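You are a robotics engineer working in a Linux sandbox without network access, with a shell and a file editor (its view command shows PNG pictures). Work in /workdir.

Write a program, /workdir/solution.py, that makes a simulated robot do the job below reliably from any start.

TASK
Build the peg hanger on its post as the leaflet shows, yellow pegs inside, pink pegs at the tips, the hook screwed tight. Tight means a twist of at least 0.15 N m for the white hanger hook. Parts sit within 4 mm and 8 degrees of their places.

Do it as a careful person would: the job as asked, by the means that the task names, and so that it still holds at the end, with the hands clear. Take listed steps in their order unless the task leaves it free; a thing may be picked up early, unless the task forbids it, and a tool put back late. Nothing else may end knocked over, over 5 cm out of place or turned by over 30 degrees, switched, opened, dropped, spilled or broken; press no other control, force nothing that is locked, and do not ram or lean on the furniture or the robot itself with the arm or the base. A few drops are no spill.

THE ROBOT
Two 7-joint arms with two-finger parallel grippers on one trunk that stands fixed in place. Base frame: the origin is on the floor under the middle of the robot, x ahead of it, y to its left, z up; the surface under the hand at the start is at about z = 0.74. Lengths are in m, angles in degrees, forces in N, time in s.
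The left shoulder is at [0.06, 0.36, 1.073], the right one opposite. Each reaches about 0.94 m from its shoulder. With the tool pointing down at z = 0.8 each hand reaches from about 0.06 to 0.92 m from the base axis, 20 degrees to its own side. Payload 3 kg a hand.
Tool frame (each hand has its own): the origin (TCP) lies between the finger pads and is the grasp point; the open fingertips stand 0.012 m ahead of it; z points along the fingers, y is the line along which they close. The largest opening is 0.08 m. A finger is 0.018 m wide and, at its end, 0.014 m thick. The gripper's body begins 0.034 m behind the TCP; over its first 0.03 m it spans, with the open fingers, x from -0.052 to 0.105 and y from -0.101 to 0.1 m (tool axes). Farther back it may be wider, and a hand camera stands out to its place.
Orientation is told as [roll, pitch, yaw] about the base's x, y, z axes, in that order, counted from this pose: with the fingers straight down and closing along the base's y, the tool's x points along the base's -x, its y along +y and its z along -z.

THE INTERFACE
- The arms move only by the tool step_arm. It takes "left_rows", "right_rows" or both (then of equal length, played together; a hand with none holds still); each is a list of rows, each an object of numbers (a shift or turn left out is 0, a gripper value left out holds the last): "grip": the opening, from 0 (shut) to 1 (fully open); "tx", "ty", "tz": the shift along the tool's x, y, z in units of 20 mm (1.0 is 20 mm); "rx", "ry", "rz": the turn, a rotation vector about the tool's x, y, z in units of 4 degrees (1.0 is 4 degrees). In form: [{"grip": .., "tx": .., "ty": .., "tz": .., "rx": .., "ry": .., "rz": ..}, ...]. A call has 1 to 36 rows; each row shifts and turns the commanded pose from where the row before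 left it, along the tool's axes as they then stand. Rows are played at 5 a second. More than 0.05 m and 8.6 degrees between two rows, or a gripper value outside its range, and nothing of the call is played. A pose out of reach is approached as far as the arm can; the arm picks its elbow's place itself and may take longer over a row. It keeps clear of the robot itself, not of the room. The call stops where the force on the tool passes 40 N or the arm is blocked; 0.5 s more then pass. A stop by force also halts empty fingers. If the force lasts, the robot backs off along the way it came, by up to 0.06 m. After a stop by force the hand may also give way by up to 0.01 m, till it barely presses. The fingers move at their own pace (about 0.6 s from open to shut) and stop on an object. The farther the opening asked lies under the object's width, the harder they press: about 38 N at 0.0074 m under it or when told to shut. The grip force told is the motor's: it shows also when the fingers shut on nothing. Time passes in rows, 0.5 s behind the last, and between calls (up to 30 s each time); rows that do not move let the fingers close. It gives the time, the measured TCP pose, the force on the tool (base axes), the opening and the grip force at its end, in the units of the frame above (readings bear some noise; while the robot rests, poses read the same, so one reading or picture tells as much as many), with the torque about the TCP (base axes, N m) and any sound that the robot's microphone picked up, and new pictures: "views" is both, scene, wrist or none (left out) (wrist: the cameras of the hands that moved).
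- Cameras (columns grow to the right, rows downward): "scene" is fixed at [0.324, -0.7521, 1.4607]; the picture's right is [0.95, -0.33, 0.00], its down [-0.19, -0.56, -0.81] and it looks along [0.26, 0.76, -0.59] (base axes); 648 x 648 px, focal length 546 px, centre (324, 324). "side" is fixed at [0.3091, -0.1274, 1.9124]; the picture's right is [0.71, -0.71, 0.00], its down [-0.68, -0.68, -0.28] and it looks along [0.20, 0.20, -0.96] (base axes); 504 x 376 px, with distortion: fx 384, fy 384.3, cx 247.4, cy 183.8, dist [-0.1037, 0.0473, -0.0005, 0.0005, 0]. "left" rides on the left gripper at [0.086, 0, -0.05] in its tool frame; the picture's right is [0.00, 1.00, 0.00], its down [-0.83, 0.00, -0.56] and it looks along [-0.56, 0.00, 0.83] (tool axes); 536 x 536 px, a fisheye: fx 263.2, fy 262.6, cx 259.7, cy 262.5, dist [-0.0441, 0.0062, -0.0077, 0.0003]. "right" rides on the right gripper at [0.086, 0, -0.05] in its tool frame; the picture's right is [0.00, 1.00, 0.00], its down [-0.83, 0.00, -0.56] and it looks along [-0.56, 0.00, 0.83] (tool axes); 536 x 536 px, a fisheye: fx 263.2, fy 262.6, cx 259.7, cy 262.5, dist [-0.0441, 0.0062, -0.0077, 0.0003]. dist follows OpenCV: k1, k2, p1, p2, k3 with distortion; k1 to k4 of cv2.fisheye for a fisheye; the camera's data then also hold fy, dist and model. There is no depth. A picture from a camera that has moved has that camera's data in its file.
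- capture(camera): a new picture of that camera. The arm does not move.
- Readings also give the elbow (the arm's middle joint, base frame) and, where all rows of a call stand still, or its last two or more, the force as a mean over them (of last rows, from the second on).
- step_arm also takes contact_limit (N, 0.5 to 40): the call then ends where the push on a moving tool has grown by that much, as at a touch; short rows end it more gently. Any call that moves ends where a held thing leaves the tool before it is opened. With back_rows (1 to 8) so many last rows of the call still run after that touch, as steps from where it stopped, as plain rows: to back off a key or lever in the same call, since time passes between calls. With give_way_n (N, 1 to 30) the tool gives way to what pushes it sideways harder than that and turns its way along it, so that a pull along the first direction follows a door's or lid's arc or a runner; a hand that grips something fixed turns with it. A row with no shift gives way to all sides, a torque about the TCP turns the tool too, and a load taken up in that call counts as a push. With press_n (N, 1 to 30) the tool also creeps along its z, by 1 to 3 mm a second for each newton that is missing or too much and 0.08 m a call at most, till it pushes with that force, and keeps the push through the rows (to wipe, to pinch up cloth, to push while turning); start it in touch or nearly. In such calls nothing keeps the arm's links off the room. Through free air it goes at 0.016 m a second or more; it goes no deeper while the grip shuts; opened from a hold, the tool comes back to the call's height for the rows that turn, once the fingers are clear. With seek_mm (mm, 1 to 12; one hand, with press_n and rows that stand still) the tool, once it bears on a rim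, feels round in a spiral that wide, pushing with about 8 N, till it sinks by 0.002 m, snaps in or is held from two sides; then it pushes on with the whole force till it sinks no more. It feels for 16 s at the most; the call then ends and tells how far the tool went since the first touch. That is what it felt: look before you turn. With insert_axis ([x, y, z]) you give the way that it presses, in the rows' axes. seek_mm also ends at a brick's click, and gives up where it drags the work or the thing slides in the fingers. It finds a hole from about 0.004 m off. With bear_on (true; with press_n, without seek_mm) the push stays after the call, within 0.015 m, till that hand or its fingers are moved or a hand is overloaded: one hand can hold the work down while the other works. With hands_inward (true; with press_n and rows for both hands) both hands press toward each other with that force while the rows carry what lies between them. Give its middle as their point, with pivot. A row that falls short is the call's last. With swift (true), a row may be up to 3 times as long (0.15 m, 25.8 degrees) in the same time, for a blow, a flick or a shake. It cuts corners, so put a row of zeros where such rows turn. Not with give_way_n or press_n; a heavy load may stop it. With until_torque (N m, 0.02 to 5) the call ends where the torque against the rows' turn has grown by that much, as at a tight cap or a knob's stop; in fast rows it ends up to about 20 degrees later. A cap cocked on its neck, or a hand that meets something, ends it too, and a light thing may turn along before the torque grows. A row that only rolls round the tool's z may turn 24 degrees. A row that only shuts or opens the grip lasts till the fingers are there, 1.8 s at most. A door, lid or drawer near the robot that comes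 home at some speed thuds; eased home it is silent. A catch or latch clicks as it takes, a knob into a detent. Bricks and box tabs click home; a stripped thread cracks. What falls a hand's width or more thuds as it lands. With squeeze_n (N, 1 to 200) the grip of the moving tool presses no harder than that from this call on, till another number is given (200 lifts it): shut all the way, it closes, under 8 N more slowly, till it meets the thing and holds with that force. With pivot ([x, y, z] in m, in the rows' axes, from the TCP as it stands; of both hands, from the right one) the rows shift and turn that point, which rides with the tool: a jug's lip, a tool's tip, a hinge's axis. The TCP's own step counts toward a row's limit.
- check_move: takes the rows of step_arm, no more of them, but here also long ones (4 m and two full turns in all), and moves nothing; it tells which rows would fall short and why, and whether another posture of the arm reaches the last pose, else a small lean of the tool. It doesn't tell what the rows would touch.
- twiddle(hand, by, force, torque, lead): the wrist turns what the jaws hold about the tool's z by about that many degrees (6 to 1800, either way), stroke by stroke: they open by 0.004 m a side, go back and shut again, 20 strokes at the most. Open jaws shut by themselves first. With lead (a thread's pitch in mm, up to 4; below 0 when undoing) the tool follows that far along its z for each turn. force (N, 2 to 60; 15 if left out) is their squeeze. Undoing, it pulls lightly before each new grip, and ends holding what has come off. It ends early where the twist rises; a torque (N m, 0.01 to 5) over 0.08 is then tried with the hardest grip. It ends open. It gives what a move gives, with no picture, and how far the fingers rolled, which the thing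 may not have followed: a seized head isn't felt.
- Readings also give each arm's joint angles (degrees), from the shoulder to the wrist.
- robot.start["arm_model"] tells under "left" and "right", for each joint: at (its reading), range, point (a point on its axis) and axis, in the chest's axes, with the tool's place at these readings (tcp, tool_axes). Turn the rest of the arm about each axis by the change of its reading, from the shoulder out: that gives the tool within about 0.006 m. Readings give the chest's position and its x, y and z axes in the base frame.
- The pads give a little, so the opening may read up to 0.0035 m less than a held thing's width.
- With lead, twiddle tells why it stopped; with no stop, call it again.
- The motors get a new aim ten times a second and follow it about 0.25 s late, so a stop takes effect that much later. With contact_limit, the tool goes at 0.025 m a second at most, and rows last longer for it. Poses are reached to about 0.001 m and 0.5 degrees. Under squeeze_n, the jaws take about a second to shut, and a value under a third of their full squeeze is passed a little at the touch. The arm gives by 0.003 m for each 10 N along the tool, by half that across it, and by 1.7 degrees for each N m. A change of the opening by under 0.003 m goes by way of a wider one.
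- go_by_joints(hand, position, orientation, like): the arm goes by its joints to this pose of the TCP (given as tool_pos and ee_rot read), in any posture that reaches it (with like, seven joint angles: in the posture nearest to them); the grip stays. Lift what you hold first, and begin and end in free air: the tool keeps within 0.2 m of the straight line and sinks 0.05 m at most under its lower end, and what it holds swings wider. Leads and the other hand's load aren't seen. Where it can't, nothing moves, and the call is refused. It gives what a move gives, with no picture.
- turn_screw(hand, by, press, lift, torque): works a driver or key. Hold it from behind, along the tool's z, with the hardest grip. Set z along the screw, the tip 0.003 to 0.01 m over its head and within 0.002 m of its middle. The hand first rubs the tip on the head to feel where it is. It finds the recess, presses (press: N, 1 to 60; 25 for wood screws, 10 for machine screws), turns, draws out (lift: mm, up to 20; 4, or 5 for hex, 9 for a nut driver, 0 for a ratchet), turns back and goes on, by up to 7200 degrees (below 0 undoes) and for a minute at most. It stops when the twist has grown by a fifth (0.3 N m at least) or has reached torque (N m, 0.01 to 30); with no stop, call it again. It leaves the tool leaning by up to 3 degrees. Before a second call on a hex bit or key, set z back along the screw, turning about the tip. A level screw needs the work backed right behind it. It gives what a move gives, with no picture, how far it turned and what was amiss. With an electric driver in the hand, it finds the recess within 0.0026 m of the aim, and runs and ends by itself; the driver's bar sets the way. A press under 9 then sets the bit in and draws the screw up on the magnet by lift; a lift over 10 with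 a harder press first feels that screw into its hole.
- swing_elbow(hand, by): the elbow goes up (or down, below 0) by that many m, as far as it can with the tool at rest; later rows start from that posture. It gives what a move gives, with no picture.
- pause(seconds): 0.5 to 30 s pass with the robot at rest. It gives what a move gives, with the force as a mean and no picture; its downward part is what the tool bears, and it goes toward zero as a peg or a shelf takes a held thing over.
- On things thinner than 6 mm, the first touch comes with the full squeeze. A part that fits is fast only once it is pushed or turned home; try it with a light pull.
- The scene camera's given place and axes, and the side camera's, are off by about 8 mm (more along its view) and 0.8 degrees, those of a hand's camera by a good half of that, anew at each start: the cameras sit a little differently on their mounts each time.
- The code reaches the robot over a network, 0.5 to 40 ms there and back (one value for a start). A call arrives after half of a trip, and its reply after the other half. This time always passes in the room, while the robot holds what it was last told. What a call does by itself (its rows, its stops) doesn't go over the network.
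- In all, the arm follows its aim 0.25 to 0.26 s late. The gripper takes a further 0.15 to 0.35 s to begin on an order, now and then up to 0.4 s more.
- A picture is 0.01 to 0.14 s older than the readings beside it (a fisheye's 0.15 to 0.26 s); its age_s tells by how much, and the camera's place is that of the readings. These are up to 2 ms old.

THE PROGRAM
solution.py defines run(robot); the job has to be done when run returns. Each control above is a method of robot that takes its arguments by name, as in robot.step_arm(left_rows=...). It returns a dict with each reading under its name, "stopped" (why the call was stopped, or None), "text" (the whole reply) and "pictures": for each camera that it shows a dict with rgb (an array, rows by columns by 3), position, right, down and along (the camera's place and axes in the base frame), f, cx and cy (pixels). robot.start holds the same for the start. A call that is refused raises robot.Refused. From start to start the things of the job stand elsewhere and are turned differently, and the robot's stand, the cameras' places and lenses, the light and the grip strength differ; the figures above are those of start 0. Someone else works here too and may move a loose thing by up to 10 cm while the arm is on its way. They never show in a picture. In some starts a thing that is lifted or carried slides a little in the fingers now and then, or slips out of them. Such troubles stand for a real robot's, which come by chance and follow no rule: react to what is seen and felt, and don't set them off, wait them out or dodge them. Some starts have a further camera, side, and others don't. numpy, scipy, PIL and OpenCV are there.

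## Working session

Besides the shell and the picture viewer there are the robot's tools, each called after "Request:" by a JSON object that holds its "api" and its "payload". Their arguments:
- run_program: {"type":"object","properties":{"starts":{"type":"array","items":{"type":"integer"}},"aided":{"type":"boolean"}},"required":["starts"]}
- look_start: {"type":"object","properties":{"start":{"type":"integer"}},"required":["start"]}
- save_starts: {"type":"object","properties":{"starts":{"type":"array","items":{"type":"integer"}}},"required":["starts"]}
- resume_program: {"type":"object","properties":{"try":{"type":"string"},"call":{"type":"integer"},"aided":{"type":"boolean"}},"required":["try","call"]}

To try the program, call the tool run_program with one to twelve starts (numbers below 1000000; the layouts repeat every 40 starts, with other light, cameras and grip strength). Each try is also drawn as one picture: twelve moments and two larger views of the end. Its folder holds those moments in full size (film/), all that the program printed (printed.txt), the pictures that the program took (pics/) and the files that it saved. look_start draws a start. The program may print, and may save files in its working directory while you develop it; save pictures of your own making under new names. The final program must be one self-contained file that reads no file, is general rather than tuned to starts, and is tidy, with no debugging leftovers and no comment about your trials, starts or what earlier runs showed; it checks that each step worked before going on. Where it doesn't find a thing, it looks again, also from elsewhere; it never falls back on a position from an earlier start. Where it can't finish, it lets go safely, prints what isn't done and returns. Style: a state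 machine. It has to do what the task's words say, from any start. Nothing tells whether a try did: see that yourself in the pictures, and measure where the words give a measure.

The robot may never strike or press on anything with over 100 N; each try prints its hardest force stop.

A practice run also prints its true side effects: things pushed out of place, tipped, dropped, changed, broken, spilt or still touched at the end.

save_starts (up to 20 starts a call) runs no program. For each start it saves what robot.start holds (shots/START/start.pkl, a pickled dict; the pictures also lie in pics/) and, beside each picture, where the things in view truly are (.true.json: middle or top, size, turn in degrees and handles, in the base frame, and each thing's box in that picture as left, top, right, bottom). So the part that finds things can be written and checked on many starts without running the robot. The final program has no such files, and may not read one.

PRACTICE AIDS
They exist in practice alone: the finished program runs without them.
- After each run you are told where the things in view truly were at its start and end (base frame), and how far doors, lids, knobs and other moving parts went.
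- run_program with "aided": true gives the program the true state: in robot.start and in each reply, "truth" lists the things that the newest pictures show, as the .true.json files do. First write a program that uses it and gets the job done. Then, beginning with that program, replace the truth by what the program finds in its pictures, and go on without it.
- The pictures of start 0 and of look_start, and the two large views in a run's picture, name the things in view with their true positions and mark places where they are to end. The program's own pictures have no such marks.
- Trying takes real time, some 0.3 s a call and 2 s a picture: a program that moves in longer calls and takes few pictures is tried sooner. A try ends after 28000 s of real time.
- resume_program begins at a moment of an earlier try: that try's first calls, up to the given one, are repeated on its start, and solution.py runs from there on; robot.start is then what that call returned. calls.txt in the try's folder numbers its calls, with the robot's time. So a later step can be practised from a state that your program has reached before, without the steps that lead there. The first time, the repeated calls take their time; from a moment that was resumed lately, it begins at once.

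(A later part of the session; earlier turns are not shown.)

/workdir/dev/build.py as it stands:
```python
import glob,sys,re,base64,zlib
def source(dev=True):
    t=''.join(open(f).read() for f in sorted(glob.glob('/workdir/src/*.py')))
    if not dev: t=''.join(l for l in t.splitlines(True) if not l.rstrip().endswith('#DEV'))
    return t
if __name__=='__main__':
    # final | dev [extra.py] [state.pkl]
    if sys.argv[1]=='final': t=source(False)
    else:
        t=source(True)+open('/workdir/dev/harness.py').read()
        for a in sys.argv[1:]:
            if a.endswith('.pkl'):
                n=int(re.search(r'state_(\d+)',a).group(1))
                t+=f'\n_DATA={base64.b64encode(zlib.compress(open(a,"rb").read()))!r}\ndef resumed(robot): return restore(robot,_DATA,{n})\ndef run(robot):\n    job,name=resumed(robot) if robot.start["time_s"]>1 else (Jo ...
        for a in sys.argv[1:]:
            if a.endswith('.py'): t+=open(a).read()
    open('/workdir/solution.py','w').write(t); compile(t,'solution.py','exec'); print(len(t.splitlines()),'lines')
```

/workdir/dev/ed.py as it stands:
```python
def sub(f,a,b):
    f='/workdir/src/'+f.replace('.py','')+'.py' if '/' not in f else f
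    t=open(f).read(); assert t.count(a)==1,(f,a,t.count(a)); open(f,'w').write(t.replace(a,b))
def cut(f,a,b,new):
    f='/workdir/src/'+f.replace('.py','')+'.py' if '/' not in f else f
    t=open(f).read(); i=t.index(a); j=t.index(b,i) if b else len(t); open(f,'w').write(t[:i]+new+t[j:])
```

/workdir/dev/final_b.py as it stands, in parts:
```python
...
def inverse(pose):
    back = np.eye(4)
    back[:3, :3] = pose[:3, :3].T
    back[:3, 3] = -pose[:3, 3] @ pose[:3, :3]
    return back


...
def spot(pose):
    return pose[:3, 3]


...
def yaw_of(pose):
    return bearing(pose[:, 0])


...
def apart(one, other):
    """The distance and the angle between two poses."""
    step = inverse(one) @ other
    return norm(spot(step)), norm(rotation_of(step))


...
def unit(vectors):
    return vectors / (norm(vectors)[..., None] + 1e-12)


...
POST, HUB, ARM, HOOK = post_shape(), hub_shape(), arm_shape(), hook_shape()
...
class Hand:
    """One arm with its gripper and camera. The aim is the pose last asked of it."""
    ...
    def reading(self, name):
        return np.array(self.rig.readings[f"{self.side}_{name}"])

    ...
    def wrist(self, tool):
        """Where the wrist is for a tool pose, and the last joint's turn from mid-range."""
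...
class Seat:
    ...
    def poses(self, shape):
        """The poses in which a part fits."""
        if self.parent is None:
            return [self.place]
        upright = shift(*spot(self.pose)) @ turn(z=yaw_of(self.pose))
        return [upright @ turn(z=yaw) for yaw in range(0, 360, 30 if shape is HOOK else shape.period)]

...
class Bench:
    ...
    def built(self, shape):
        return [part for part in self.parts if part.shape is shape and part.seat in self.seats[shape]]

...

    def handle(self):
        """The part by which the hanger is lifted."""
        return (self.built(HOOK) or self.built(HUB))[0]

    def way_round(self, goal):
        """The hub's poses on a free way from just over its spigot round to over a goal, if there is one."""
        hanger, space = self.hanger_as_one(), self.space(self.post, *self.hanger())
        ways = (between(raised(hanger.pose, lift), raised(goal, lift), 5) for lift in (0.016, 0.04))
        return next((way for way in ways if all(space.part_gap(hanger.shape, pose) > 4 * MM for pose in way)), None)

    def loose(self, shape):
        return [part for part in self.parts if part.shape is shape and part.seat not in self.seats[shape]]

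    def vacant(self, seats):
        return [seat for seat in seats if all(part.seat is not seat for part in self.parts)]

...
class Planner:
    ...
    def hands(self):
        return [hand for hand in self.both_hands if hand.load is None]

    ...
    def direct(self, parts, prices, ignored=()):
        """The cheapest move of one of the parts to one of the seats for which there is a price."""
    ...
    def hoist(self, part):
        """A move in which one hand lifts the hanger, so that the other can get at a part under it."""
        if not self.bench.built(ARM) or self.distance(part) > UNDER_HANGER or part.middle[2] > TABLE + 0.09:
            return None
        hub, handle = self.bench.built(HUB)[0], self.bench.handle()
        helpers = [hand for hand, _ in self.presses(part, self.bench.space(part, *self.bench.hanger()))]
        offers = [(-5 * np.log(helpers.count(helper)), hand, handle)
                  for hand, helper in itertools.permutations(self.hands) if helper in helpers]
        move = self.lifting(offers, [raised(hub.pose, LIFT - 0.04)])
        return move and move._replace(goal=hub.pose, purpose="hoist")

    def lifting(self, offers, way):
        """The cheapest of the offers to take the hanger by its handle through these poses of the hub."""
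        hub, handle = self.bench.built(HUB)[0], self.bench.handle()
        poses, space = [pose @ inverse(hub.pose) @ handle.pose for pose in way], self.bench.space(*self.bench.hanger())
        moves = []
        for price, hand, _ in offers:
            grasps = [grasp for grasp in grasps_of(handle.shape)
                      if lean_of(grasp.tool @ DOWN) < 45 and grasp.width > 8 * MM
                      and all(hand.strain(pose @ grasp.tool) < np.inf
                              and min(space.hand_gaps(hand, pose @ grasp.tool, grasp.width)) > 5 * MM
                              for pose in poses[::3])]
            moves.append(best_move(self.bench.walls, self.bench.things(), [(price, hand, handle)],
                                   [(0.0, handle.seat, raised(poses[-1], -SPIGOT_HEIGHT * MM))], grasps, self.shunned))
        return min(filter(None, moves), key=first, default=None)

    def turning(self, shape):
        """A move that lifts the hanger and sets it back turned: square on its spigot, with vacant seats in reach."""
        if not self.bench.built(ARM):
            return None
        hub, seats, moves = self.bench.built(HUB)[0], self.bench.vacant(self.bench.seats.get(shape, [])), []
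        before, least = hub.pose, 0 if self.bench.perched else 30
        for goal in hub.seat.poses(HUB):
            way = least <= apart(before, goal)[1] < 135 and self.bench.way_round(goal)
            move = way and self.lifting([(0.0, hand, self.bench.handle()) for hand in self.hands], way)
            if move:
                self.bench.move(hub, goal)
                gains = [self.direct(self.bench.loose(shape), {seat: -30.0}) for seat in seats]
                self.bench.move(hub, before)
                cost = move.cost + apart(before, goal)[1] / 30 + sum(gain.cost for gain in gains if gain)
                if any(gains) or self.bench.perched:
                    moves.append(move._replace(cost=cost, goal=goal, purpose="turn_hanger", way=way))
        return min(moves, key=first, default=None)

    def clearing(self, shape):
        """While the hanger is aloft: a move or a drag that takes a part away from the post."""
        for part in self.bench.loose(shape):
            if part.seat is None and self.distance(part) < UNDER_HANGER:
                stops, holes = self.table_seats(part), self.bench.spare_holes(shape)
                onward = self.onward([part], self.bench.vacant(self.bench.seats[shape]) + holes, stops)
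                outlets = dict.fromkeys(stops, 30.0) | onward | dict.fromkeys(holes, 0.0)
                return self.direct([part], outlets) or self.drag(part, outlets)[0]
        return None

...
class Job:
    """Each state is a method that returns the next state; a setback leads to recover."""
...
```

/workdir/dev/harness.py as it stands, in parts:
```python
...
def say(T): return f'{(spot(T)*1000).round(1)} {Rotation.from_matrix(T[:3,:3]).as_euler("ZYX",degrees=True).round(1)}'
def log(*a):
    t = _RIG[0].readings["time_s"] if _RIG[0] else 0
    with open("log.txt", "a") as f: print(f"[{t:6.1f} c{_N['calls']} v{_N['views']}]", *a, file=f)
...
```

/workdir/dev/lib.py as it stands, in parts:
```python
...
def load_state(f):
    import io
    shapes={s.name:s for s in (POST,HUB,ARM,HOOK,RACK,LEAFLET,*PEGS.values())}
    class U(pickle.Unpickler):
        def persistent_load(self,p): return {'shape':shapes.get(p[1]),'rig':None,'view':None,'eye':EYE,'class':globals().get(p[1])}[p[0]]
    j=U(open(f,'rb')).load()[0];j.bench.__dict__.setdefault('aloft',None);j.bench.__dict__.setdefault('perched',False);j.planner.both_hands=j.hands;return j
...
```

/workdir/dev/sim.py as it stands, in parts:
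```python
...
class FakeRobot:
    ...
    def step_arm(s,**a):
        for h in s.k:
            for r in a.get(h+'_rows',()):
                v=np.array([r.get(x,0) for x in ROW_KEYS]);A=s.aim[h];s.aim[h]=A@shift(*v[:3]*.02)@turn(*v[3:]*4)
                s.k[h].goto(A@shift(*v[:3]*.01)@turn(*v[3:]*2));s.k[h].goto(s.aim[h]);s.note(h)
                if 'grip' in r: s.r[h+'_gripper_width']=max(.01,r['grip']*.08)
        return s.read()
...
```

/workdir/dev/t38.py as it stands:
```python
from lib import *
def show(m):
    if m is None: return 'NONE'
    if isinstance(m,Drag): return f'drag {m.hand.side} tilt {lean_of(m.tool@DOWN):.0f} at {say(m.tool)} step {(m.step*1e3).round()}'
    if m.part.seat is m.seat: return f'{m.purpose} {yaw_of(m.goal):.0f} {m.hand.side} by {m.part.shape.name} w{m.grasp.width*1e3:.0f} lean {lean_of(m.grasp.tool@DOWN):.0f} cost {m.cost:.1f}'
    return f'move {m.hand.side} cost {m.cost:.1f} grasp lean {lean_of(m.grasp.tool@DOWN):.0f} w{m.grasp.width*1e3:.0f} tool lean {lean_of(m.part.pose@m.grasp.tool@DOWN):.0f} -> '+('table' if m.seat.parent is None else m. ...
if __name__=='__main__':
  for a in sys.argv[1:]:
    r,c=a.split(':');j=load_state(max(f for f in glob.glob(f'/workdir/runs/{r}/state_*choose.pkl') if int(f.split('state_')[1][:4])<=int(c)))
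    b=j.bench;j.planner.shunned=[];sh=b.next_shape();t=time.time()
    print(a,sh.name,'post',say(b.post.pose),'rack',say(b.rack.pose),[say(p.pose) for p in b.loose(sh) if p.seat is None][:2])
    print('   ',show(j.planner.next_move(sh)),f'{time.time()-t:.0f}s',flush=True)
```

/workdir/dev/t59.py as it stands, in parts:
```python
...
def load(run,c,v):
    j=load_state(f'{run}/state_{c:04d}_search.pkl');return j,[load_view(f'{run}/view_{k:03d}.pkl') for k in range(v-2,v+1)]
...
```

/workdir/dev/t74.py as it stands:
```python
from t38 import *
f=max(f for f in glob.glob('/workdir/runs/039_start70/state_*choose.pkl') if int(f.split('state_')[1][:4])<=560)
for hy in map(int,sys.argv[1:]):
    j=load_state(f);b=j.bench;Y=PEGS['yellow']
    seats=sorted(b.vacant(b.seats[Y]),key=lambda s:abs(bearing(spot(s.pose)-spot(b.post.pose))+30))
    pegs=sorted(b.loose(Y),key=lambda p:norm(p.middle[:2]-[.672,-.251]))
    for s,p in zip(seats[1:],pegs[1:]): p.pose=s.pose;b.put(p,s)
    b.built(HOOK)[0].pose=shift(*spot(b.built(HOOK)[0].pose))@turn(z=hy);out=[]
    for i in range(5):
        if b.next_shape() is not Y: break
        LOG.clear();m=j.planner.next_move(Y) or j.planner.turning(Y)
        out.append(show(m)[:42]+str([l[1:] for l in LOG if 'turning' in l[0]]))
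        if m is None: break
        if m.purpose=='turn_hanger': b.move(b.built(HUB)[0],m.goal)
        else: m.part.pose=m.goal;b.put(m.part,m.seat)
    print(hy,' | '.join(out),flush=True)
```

View /workdir/runs/040_start119/film.png

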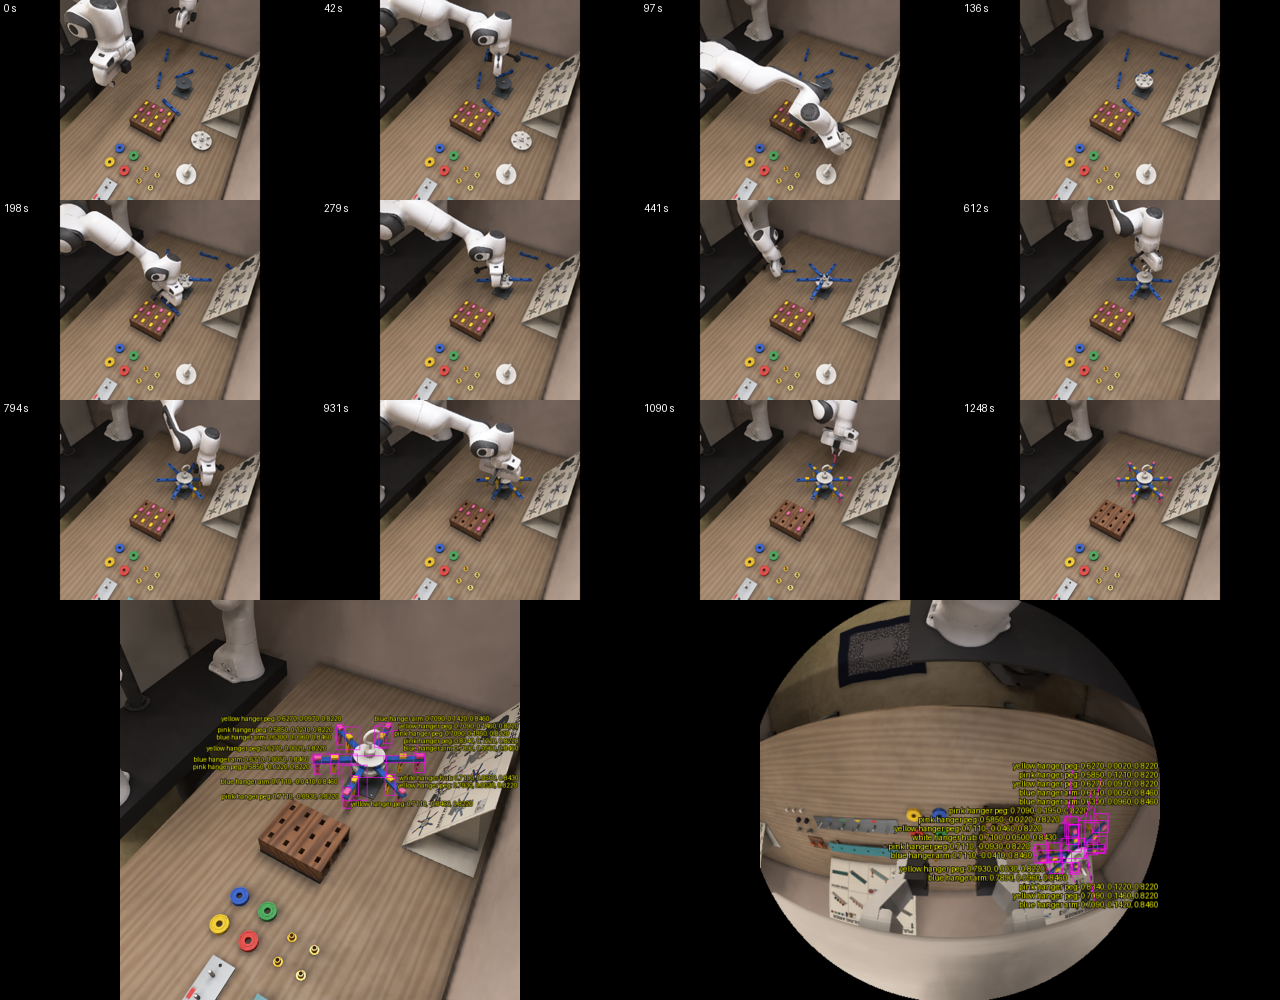

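```bash
cd /workdir; export OMP_NUM_THREADS=1 OPENBLAS_NUM_THREADS=1; PYTHONPATH=dev python - <<'E'
from ed import *
cut('55_model','    def turning(self, shape):','    def clearing(self','''    def turning(self, shape):
        """A move that lifts the hanger and sets it back turned: square on its spigot, with vacant seats nearer."""
        if not self.bench.built(ARM):
            return None
        hub, seats, moves = self.bench.built(HUB)[0], self.bench.vacant(self.bench.seats.get(shape, [])), []
        before, least = hub.pose, 0 if self.bench.perched else 30
        ahead = sum(spot(seat.pose)[0] for seat in seats)
        for goal in hub.seat.poses(HUB):
            way = least <= apart(before, goal)[1] < 135 and self.bench.way_round(goal)
            move = way and self.lifting([(0.0, hand) for hand in self.hands], way)
            if move:
                self.bench.move(hub, goal)
                gains = [self.direct(self.bench.loose(shape), {seat: -30.0}) for seat in seats]
                nearer = ahead - sum(spot(seat.pose)[0] for seat in seats)
                self.bench.move(hub, before)
                cost = move.cost + apart(before, goal)[1] / 30 + sum(gain.cost for gain in gains if gain) - 20 * nearer
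                log("  turning", round(yaw_of(inverse(before) @ goal)), move.hand.side, round(move.cost, 1), [gain and round(gain.cost + 30, 1) for gain in gains])  #DEV
                if any(gains) or nearer > 0.02 or self.bench.perched:
                    moves.append(move._replace(cost=cost, goal=goal, purpose="turn_hanger", way=way))
        return min(moves, key=first, default=None)

''')
sub('55_model','''        hub, handle = self.bench.built(HUB)[0], self.bench.handle()
        helpers = [''','''        hub = self.bench.built(HUB)[0]
        helpers = [''')
sub('55_model','''        offers = [(-5 * np.log(helpers.count(helper)), hand, handle)
''','''        offers = [(-5 * np.log(helpers.count(helper)), hand)
''')
sub('55_model','''        """The cheapest of the offers to take the hanger by its handle through these poses of the hub."""
        hub, handle = self.bench.built(HUB)[0], self.bench.handle()
''','''        """The cheapest of the offers (price, hand) to take the hanger through these poses of its hub."""
        hub = self.bench.built(HUB)[0]
        handle = (self.bench.built(HOOK) or [hub])[0]
''')
sub('55_model','for price, hand, _ in offers:','for price, hand in offers:')
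cut('55_model','    def handle(self):','    def way_round(self','')
E
cat > dev/x_block.py <<'E'

_fly=Hand.fly
def fly(self,poses,opening=None):
    a,q=self.aim,self.reading("joint angles")
    try: _fly(self,poses,opening)
    except Setback as e:
        if 'blocked' in str(e):
            log('BLOCK from',say(a),q,'poses',[say(p) for p in poses[:4]],len(poses),'to',say(poses[-1]),'now',say(self.pose),self.reading("joint angles"),self.reading("elbow"),self.force,self.rig.readings['text'])
            self.rig.robot.capture(camera='scene')
            raise KeyboardInterrupt
        raise
Hand.fly=fly
_choose=Job.choose
def choose(self):
    if len(self.bench.built(ARM))==6: return None
    return _choose(self)
Job.choose=choose
_run=run
def run(robot):
    with contextlib.suppress(KeyboardInterrupt): _run(robot)
E
python dev/build.py dev dev/x_block.py; cd dev; (timeout 280 python t74.py 0 15 75 90 105 165 45 > /tmp/a.txt 2>&1 &)
```

```text
2700 lines
```

Request:
{"api": "run_program", "payload": {"starts": [119]}}

```text
start 119: the program ran to its end; ended at 464 s after 285 calls; force stops 0; side effects: none; picture: runs/041_start119/film.png
truly, at the start (base frame, m): white hanger hub middle [0.926, -0.21, 0.765], turned 163.0 degrees; blue hanger arm middle [0.661, 0.185, 0.75], turned -126.0 degrees; yellow hanger peg middle [0.594, -0.175, 0.778], turned -92.0 degrees; pink hanger peg middle [0.592, -0.225, 0.778], turned -92.0 degrees; blue hanger arm middle [0.545, 0.058, 0.75], turned -69.0 degrees; yellow hanger peg middle [0.636, -0.277, 0.778], turned -92.0 degrees; pink hanger peg middle [0.64, -0.177, 0.778], turned -92.0 degrees; blue hanger arm middle [0.704, -0.095, 0.75], turned -20.0 degrees; yellow hanger peg middle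 [0.59, -0.275, 0.778], turned -92.0 degrees; pink hanger peg middle [0.638, -0.227, 0.778], turned -92.0 degrees; blue hanger arm middle [0.473, 0.307, 0.75], turned 109.0 degrees; yellow hanger peg middle [0.684, -0.228, 0.778], turned -92.0 degrees; pink hanger peg middle [0.686, -0.179, 0.778], turned -92.0 degrees; blue hanger arm middle [0.74, 0.438, 0.75], turned 4.0 degrees; yellow hanger peg middle [0.682, -0.278, 0.778], turned -92.0 degrees; pink hanger peg middle [0.728, -0.28, 0.778], turned -92.0 degrees
truly, at the end (base frame, m): white hanger hub middle [0.71, 0.05, 0.843], turned 149.0 degrees; blue hanger arm middle [0.791, 0.094, 0.844], turned 29.0 degrees; yellow hanger peg middle [0.594, -0.175, 0.778], turned -92.0 degrees; pink hanger peg middle [0.592, -0.225, 0.778], turned -92.0 degrees; blue hanger arm middle [0.632, 0.097, 0.844], turned 149.0 degrees; yellow hanger peg middle [0.636, -0.277, 0.778], turned -92.0 degrees; pink hanger peg middle [0.64, -0.177, 0.778], turned -92.0 degrees; blue hanger arm middle [0.63, 0.005, 0.844], turned -151.0 degrees; yellow hanger peg middle [0.59, -0.275, 0.778], turned -92.0 degrees; pink hanger peg middle [0.638, -0.227, 0.778], turned -92.0 degrees; blue hanger arm middle [0.712, 0.142, 0.844], turned 89.0 degrees; yellow hanger peg middle [0.684, -0.228, 0.778], turned -92.0 degrees; pink hanger peg middle [0.686, -0.179, 0.778], turned -92.0 degrees; blue hanger arm middle [0.708, -0.042, 0.844], turned -91.0 degrees; yellow hanger peg middle [0.682, -0.278, 0.778], turned -92.0 degrees; pink hanger peg middle [0.728, -0.28, 0.778], turned -92.0 degrees
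Setback: the hub is not where it was.
Setback: the arm slipped out.
```

```bash
cd /workdir; sed 's/np.float64//g' /tmp/a.txt | sed 's/\[[^|]*//g' | cut -c1-220; grep -n " move \|SETBACK\|SHORT\|swing" runs/041_start119/log.txt | cut -c1-170 | head -40; python - <<'E'
import json,glob,numpy as np
for r in ('040_start119','038_start39'):
  print(r)
  for f in sorted(glob.glob(f'/workdir/runs/{r}/pics/*.json'))[16:52]:
    j=json.load(open(f))
    if 'position' in j: print(f.split('/')[-1][:5],np.round(np.array(j['position'])*1000).astype(int).tolist(),end='; ')
  print()
E
```

```text
0 turn_hanger -30 left by hook w9 lean 20 co| turn_hanger -90 left by hook w50 lean 20 c| move right cost 1.7 grasp lean 10 w14 tool
15 turn_hanger -30 left by hook w9 lean 10 co| turn_hanger -90 left by hook w50 lean 20 c| move right cost 1.7 grasp lean 10 w14 tool
75 turn_hanger -30 left by hook w50 lean 20 c| turn_hanger -90 left by hook w9 lean 20 co| move right cost 1.7 grasp lean 10 w14 tool
90 turn_hanger 150 left by hook w9 lean 20 co| move right cost 3.1 grasp lean 0 w14 tool | move left cost 2.1 grasp lean 0 w14 tool l
105 turn_hanger 150 left by hook w9 lean 20 co| move right cost 3.1 grasp lean 0 w14 tool | move left cost 2.1 grasp lean 0 w14 tool l
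165 turn_hanger -30 left by hook w9 lean 20 co| turn_hanger -90 left by hook w50 lean 20 c| move right cost 1.7 grasp lean 10 w14 tool
45 turn_hanger -90 left by hook w9 lean 20 co| move right cost 1.7 grasp lean 10 w14 tool
4:[  32.8 c26 v8] swing right 4 1.06 0.37
7:[  62.8 c45 v13] swing left 5 1.23 0.29
22:[  70.8 c51 v14] move right hub [ 927.9 -209.5  740. ] [43.3  0.   0. ] -> [710.1  49.9 817.6] [90.  0.  0.] cost 8.7 grasp [ 0.   0.  51.8] [160.  40. 180.]
26:[  94.8 c55 v15] SETBACK approach the hub is not where it was 
34:[ 110.5 c64 v18] move right hub [ 877.8 -195.   740. ] [43.3  0.   0. ] -> [710.1  49.9 817.6] [30.  0.  0.] cost 3.6 grasp [ 0.   0.  51.6] [-40. -30. 180.]
53:[ 156.7 c88 v21] move left arm [693.4 230.9 740. ] [-125.3    0.     0. ] -> [741.1  67.7 836. ] [30.1  0.   0. ] cost 1.1 grasp [25.   0.  13.5] [ -0.   0. 180.]
60:[ 177.9 c101 v22] swing left 5 1.2 0.23
78:[ 207.1 c121 v24] move right arm [652.2 -74.8 740. ] [-20.3   0.    0. ] -> [374.2  10.  740. ] [0. 0. 0.] cost 4.9 grasp [ 0.1  0.  24.8] [ -90.  -10. -180.]
80:[ 221.2 c123 v24]   SHORT 4.7 0.3 ["right joints allow a turn about the tool's z of: [180.0, -190.0]"]
85:[ 231.3 c133 v25] SETBACK grasp the arm slipped out 
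99:[ 245.5 c143 v28] move right arm [652.2 -70.5 740. ] [-21.8   0.    0. ] -> [374.2  10.  740. ] [0. 0. 0.] cost 4.2 grasp [ 0.1  0.  24.8] [ -90.  -10. -180.]
115:[ 282.4 c164 v30] move right arm [526.2 109.  740. ] [-68.8   0.    0. ] -> [679.2  69.  835.9] [147.9   0.    0. ] cost 0.7 grasp [25.   0.  13.5] [ -0.   0. 180.]
137:[ 311.1 c186 v33] move right arm [374.4   9.7 740. ] [-0.2 -0.1  0.3] -> [678.1  32.8 835.9] [-151.7    0.     0. ] cost 1.0 grasp [25.   0.  13.5] [ -0.   0. 180.]
159:[ 355.9 c214 v36] move left arm [491.9 253.5 740. ] [109.   0.   0.] -> [711.   86.1 836.1] [88.3  0.   0. ] cost 1.5 grasp [25.   0.  13.5] [ -0.   0. 180.]
161:[ 358.4 c215 v36] swing right 3 1.25 0.36
162:[ 362.3 c217 v36] swing right 3 1.24 0.25
183:[ 399.0 c245 v39] move left arm [685.3 433.6 740. ] [4.3 0.  0. ] -> [708.8  14.  836.3] [-91.7   0.    0. ] cost 3.4 grasp [25.   0.  13.5] [180.   0. 180.]
040_start119
054_l [697, 149, 981]; 061_l [757, 43, 990]; 067_r [828, -302, 822]; 080_r [594, -18, 884]; 095_r [604, -17, 1020]; 105_l [626, 142, 849]; 123_l [839, 121, 936]; 138_l [838, 121, 945]; 143_r [623, -147, 875]; 153_r [377, -66, 846]; 165_r [569, 8, 848]; 174_r [584, 127, 935]; 187_r [585, 125, 946]; 191_r [487, 11, 848]; 200_r [584, -20, 935]; 212_r [584, -21, 945]; 216_l [454, 360, 850]; 225_l [709, 198, 936]; 238_l [711, 195, 946]; 241_l [625, 430, 851]; 251_l [709, 74, 934]; 263_l [708, 74, 945]; 267_l [974, 380, 892]; 281_l [812, 385, 833]; 284_l [752, 376, 1048]; 287_l [825, 290, 1050]; 290_l [821, 460, 1050]; 294_l [801, 440, 818]; 309_l [318, 26, 791]; 323_l [468, 111, 866]; 332_l [828, -25, 952]; 345_l [821, -27, 959]; 348_l [602, 18, 1080]; 351_l [723, 137, 1080]; 356_r [976, -399, 944]; 367_r [750, 22, 1047]; 
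038_start39
053_l [696, 149, 980]; 061_l [757, 43, 989]; 067_r [839, -249, 820]; 080_r [677, -42, 881]; 096_r [606, -17, 1022]; 106_l [630, 138, 852]; 121_l [837, 123, 935]; 135_l [838, 124, 944]; 140_r [628, -148, 875]; 152_r [377, -66, 848]; 164_r [567, 6, 849]; 177_r [584, 123, 937]; 187_r [583, 123, 943]; 191_r [487, 12, 850]; 200_r [585, -27, 938]; 212_r [586, -27, 944]; 217_l [455, 359, 848]; 225_l [706, 197, 933]; 238_l [706, 196, 944]; 242_l [624, 428, 847]; 253_l [709, 76, 933]; 268_l [710, 75, 946]; 272_l [973, 382, 897]; 287_l [814, 386, 833]; 290_l [750, 376, 1050]; 293_l [823, 292, 1050]; 296_l [820, 462, 1050]; 300_l [807, 455, 819]; 315_l [317, 25, 792]; 330_l [469, 113, 867]; 341_l [328, 163, 1049]; 344_l [336, 53, 1048]; 347_l [436, 190, 1049]; 351_l [470, 113, 863]; 358_l [834, -14, 949]; 369_l [829, -11, 964]; 
```

```bash
cd /workdir; python - <<'E'
import glob
pics=[f.split('/')[-1][:3] for f in sorted(glob.glob('runs/040_start119/pics/*.png')) if not f.split('/')[-1].startswith('000')]
L=[l.split() for l in open('runs/040_start119/calls.txt')]
caps=[l for l in L if l[-1]=='capture']
a,b=int(caps[pics.index('267')][0]),int(caps[pics.index('281')][0])
print(a,b,[(l[0],l[1],l[-1]) for l in L[a-4:b]])
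import json,numpy as np
j=json.load(open('runs/040_start119/pics/267_left.json'));print(j['position'],j['along'],j['right'],j['down'])
E
```

```text
232 245 [('229', '346.6', 'capture'), ('230', '362.4', 'step_arm'), ('231', '363.5', 'pause'), ('232', '363.5', 'capture'), ('233', '365.8', 'step_arm'), ('234', '368.3', 'step_arm'), ('235', '369.3', 'pause'), ('236', '370.0', 'step_arm'), ('237', '372.7', 'step_arm'), ('238', '373.6', 'step_arm'), ('239', '374.5', 'step_arm'), ('240', '375.6', 'pause'), ('241', '376.6', 'step_arm'), ('242', '377.6', 'pause'), ('243', '393.9', 'step_arm'), ('244', '395.0', 'pause'), ('245', '395.0', 'capture')]
[0.9739, 0.3805, 0.8921] [-0.1686, 0.0148, -0.9855] [-0.0735, -0.9973, -0.0025] [-0.9829, 0.0721, 0.1692]
```

View /workdir/runs/040_start119/pics/267_left.png

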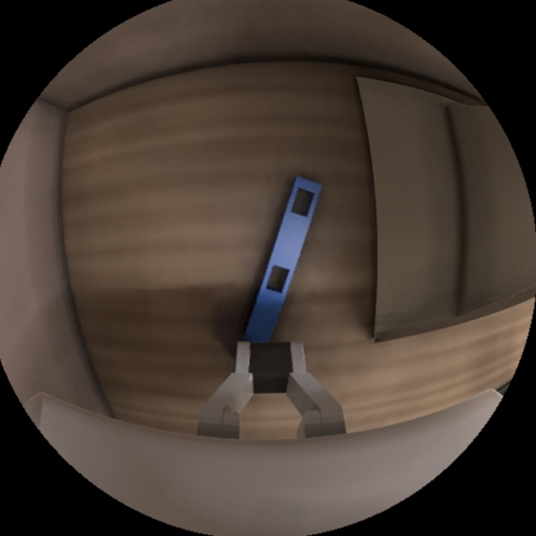

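```bash
cd /workdir; cat > solution.py <<'E'
def run(robot):
    print("\n".join(l for l in robot.start["text"].split("\n") if not l.startswith(("right_", "chest"))))
    r = robot.pause(seconds=0.5)
    print("\n".join(l for l in r["text"].split("\n") if l.startswith("left_")))
    r = robot.step_arm(left_rows=[{"tz": -0.25}] * 4)
    print("\n".join(l for l in r["text"].split("\n") if not l.startswith(("right_", "chest"))))
E
```

```text
(no output)
```

Request:
{"api": "resume_program", "payload": {"try": "040_start119", "call": 238}}

```text
start 119: the program ran to its end; ended at 375 s after 2 calls; force stops 0; side effects: none; picture: runs/042_start119/film.png
truly, at the start (base frame, m): white hanger hub middle [0.926, -0.21, 0.765], turned 163.0 degrees; blue hanger arm middle [0.661, 0.185, 0.75], turned -126.0 degrees; yellow hanger peg middle [0.594, -0.175, 0.778], turned -92.0 degrees; pink hanger peg middle [0.592, -0.225, 0.778], turned -92.0 degrees; blue hanger arm middle [0.545, 0.058, 0.75], turned -69.0 degrees; yellow hanger peg middle [0.636, -0.277, 0.778], turned -92.0 degrees; pink hanger peg middle [0.64, -0.177, 0.778], turned -92.0 degrees; blue hanger arm middle [0.704, -0.095, 0.75], turned -20.0 degrees; yellow hanger peg middle [0.59, -0.275, 0.778], turned -92.0 degrees; pink hanger peg middle [0.638, -0.227, 0.778], turned -92.0 degrees; blue hanger arm middle [0.473, 0.307, 0.75], turned 109.0 degrees; yellow hanger peg middle [0.684, -0.228, 0.778], turned -92.0 degrees; pink hanger peg middle [0.686, -0.179, 0.778], turned -92.0 degrees; blue hanger arm middle [0.74, 0.438, 0.75], turned 4.0 degrees; yellow hanger peg middle [0.682, -0.278, 0.778], turned -92.0 degrees; pink hanger peg middle [0.728, -0.28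, 0.778], turned -92.0 degrees
truly, at the end (base frame, m): white hanger hub middle [0.71, 0.05, 0.843], turned 148.0 degrees; blue hanger arm middle [0.791, 0.093, 0.844], turned 28.0 degrees; yellow hanger peg middle [0.594, -0.175, 0.778], turned -92.0 degrees; pink hanger peg middle [0.592, -0.225, 0.778], turned -92.0 degrees; blue hanger arm middle [0.632, 0.099, 0.844], turned 148.0 degrees; yellow hanger peg middle [0.636, -0.277, 0.778], turned -92.0 degrees; pink hanger peg middle [0.64, -0.177, 0.778], turned -92.0 degrees; blue hanger arm middle [0.629, 0.007, 0.844], turned -152.0 degrees; yellow hanger peg middle [0.59, -0.275, 0.778], turned -92.0 degrees; pink hanger peg middle [0.638, -0.227, 0.778], turned -92.0 degrees; blue hanger arm middle [0.713, 0.142, 0.844], turned 88.0 degrees; yellow hanger peg middle [0.684, -0.228, 0.778], turned -92.0 degrees; pink hanger peg middle [0.686, -0.179, 0.778], turned -92.0 degrees; blue hanger arm middle [0.707, -0.042, 0.844], turned -91.0 degrees; yellow hanger peg middle [0.682, -0.278, 0.778], turned -92.0 degrees; pink hanger peg middle [0.728, -0.28, 0.778], turned -92.0 degrees
time_s: 373.6
left_tool_pos: [0.8974, 0.3993, 0.7656]
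left_ee_rot: [0.2, 26.0, 176.3]
left_wrist_force: [-0.6, -0.3, 0.2]
left_ft_torque: [-0.02, 0.0, -0.01]
left_gripper_width: 0.0004
left_finger_force: 21.1
left_joint angles: [-18.1, 73.6, 23.8, 59.2, -32.8, 26.6, -173.1]
left_elbow: [0.3778, 0.4293, 1.0903]
left joints allow a turn about the tool's z of: [40.0, -330.0]
the left forearm leant on something, up to 26 N
stops so far: 2
stopped in row 2 (left hand): the arm was blocked; the commanded pose is now the measured one
left_tool_pos: [0.8975, 0.3993, 0.7657]
left_ee_rot: [0.2, 26.0, 176.3]
left_wrist_force: [0.4, -0.5, -0.1]
left_mean force: [0.01, 0.24, -0.06]
left_ft_torque: [0.02, 0.01, -0.03]
left_gripper_width: 0.0004
left_finger_force: 20.7
left_joint angles: [-18.1, 73.6, 23.8, 59.2, -32.8, 26.7, -173.1]
left_elbow: [0.3778, 0.4293, 1.0903]
time_s: 375.4
left_tool_pos: [0.8965, 0.3972, 0.7659]
left_ee_rot: [0.2, 25.9, 176.2]
left_wrist_force: [-0.6, 0.2, 0.2]
left_ft_torque: [-0.02, 0.01, -0.02]
left_gripper_width: 0.0004
left_finger_force: 21.0
left_joint angles: [-18.1, 73.2, 23.8, 59.8, -32.9, 26.5, -172.8]
left_elbow: [0.3757, 0.4268, 1.0901]
left joints allow a turn about the tool's z of: [40.0, -330.0]
the left forearm leant on something, up to 25 N
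stops so far: 3
stopped in row 2 (left hand): the arm was blocked; the commanded pose is now the measured one
```

```bash
cd /workdir; python dev/build.py final
```

```text
2601 lines
```

```bash
cd /workdir; export OMP_NUM_THREADS=1 OPENBLAS_NUM_THREADS=1; grep -l "leant" runs/*/log.txt | head; grep -h "leant" runs/*/log.txt | cut -c1-200 | head -5; grep -n "STOPPED" -B3 -A3 dev/harness.py | cut -c1-200; cat dev/simall.sh; cat > dev/t75.py <<'E'
from lib import *
import os,re
seen={}
for r in sorted(glob.glob('/workdir/runs/0*_start*'))[::-1]:
    k=int(r.split('start')[1])%40;fs=sorted(glob.glob(r+'/view_*.pkl'))
    if k in seen or len(fs)<38 or not glob.glob(r+'/state_0000*'): continue
    try: j=load_state(sorted(glob.glob(r+'/state_*choose.pkl'))[0])
    except Exception as e: continue
    wall=j.bench.walls[1];best=(1,None)
    for f in fs[:70]:
        d=pickle.load(open(f,'rb'));T=d['tool'];h=j.hands[d['side']=='right'];w=h.wrist(T)[0]
        fl=w+.05*unit(np.cross(spot(T)-w,T[:3,2]));g=wall-fl[1]-.085
        if g<best[0]: best=g,d['side'][0]+say(T)
    seen[k]=sorted(glob.glob(r+'/state_*choose.pkl'))[0];print(k,os.path.basename(r),round(wall*1e3),round(best[0]*1e3),best[1] if best[0]<.02 else '')
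pickle.dump(seen,open('/workdir/dev/first_states.pkl','wb'))
E
cd dev; timeout 100 python t75.py 2>&1 | sort -n | cut -c1-130
```

```text
runs/041_start119/log.txt
the left forearm leant on something, up to 11 N
13-def _call2(self, control, **k):
14-    _RIG[0] = self
15-    r = _call(self, control, **k); _N["calls"] += 1
16:    if r: log("  STOPPED", str(r)[:200])
17-    for l in self.readings["text"].split("\n"):
18-        if "sound" in l.lower() or "heard" in l.lower(): log("  SOUND", l[:200])
19-    return r
export OMP_NUM_THREADS=1 OPENBLAS_NUM_THREADS=1
cd /workdir/dev
python sim.py 0 1 2 3 4 5 6 7 8 9 > s1.txt 2>&1 &
python sim.py 10 11 12 13 14 15 16 17 18 19 > s2.txt 2>&1; wait; cat s1.txt s2.txt
0 029_start80 642 30 
1 032_start121 642 56 
2 032_start122 542 11 l[826.2 405.7 801. ] [-171.    10.1 -180. ]
3 032_start123 544 57 
4 032_start124 578 16 l[565.2 469.4 797.4] [ 126.4   -9.8 -179.9]
5 026_start45 534 -26 l[670.3 436.1 797.4] [-107.3    0.  -180. ]
6 029_start86 550 -7 l[702.2 452.4 798.7] [-143.    10.   179.9]
7 032_start127 546 40 
8 032_start128 586 50 
9 029_start89 640 30 
10 032_start130 542 6 l[648.9 408.6 797.3] [110.3   0.2 179.6]
11 024_start11 584 17 l[878.5 423.7 810. ] [ 160.4   20.  -179.9]
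12 029_start92 634 6 l[525.5 524.8 797.6] [ -72.2   -0.2 -180. ]
13 032_start133 582 2 l[731.4 457.3 798.1] [-107.2   -0.3 -180. ]
14 026_start54 542 91 
15 029_start95 550 56 
16 029_start96 638 15 l[825.9 508.9 802.5] [-176.7   10.1  179.8]
17 029_start97 644 -8 l[742.9 541.2 799.5] [-9.140e+01  1.000e-01 -1.796e+02]
18 024_start18 542 26 
19 024_start19 588 -6 l[713.  474.3 796.3] [ 1.562e+02 -1.000e-01 -1.796e+02]
20 035_start20 542 11 l[674.3 401.8 801.5] [ 139.4    0.  -179.9]
21 035_start21 594 30 
22 035_start22 540 -7 l[801.1 419.4 796. ] [-7.220e+01 -1.000e-01 -1.799e+02]
23 035_start23 538 19 l[765.1 387.8 798.5] [ 153.4   -0.4 -179.9]
24 035_start24 530 -13 l[769.4 414.8 797.7] [-8.520e+01 -1.000e-01  1.798e+02]
25 035_start25 590 23 
26 035_start26 536 38 
27 035_start27 650 20 
29 039_start69 542 53 
30 039_start70 598 67 
38 039_start78 538 59 
39 041_start119 546 -14 l[709.8 435.6 797.2] [-1.757e+02 -1.000e-01 -1.799e+02]
```

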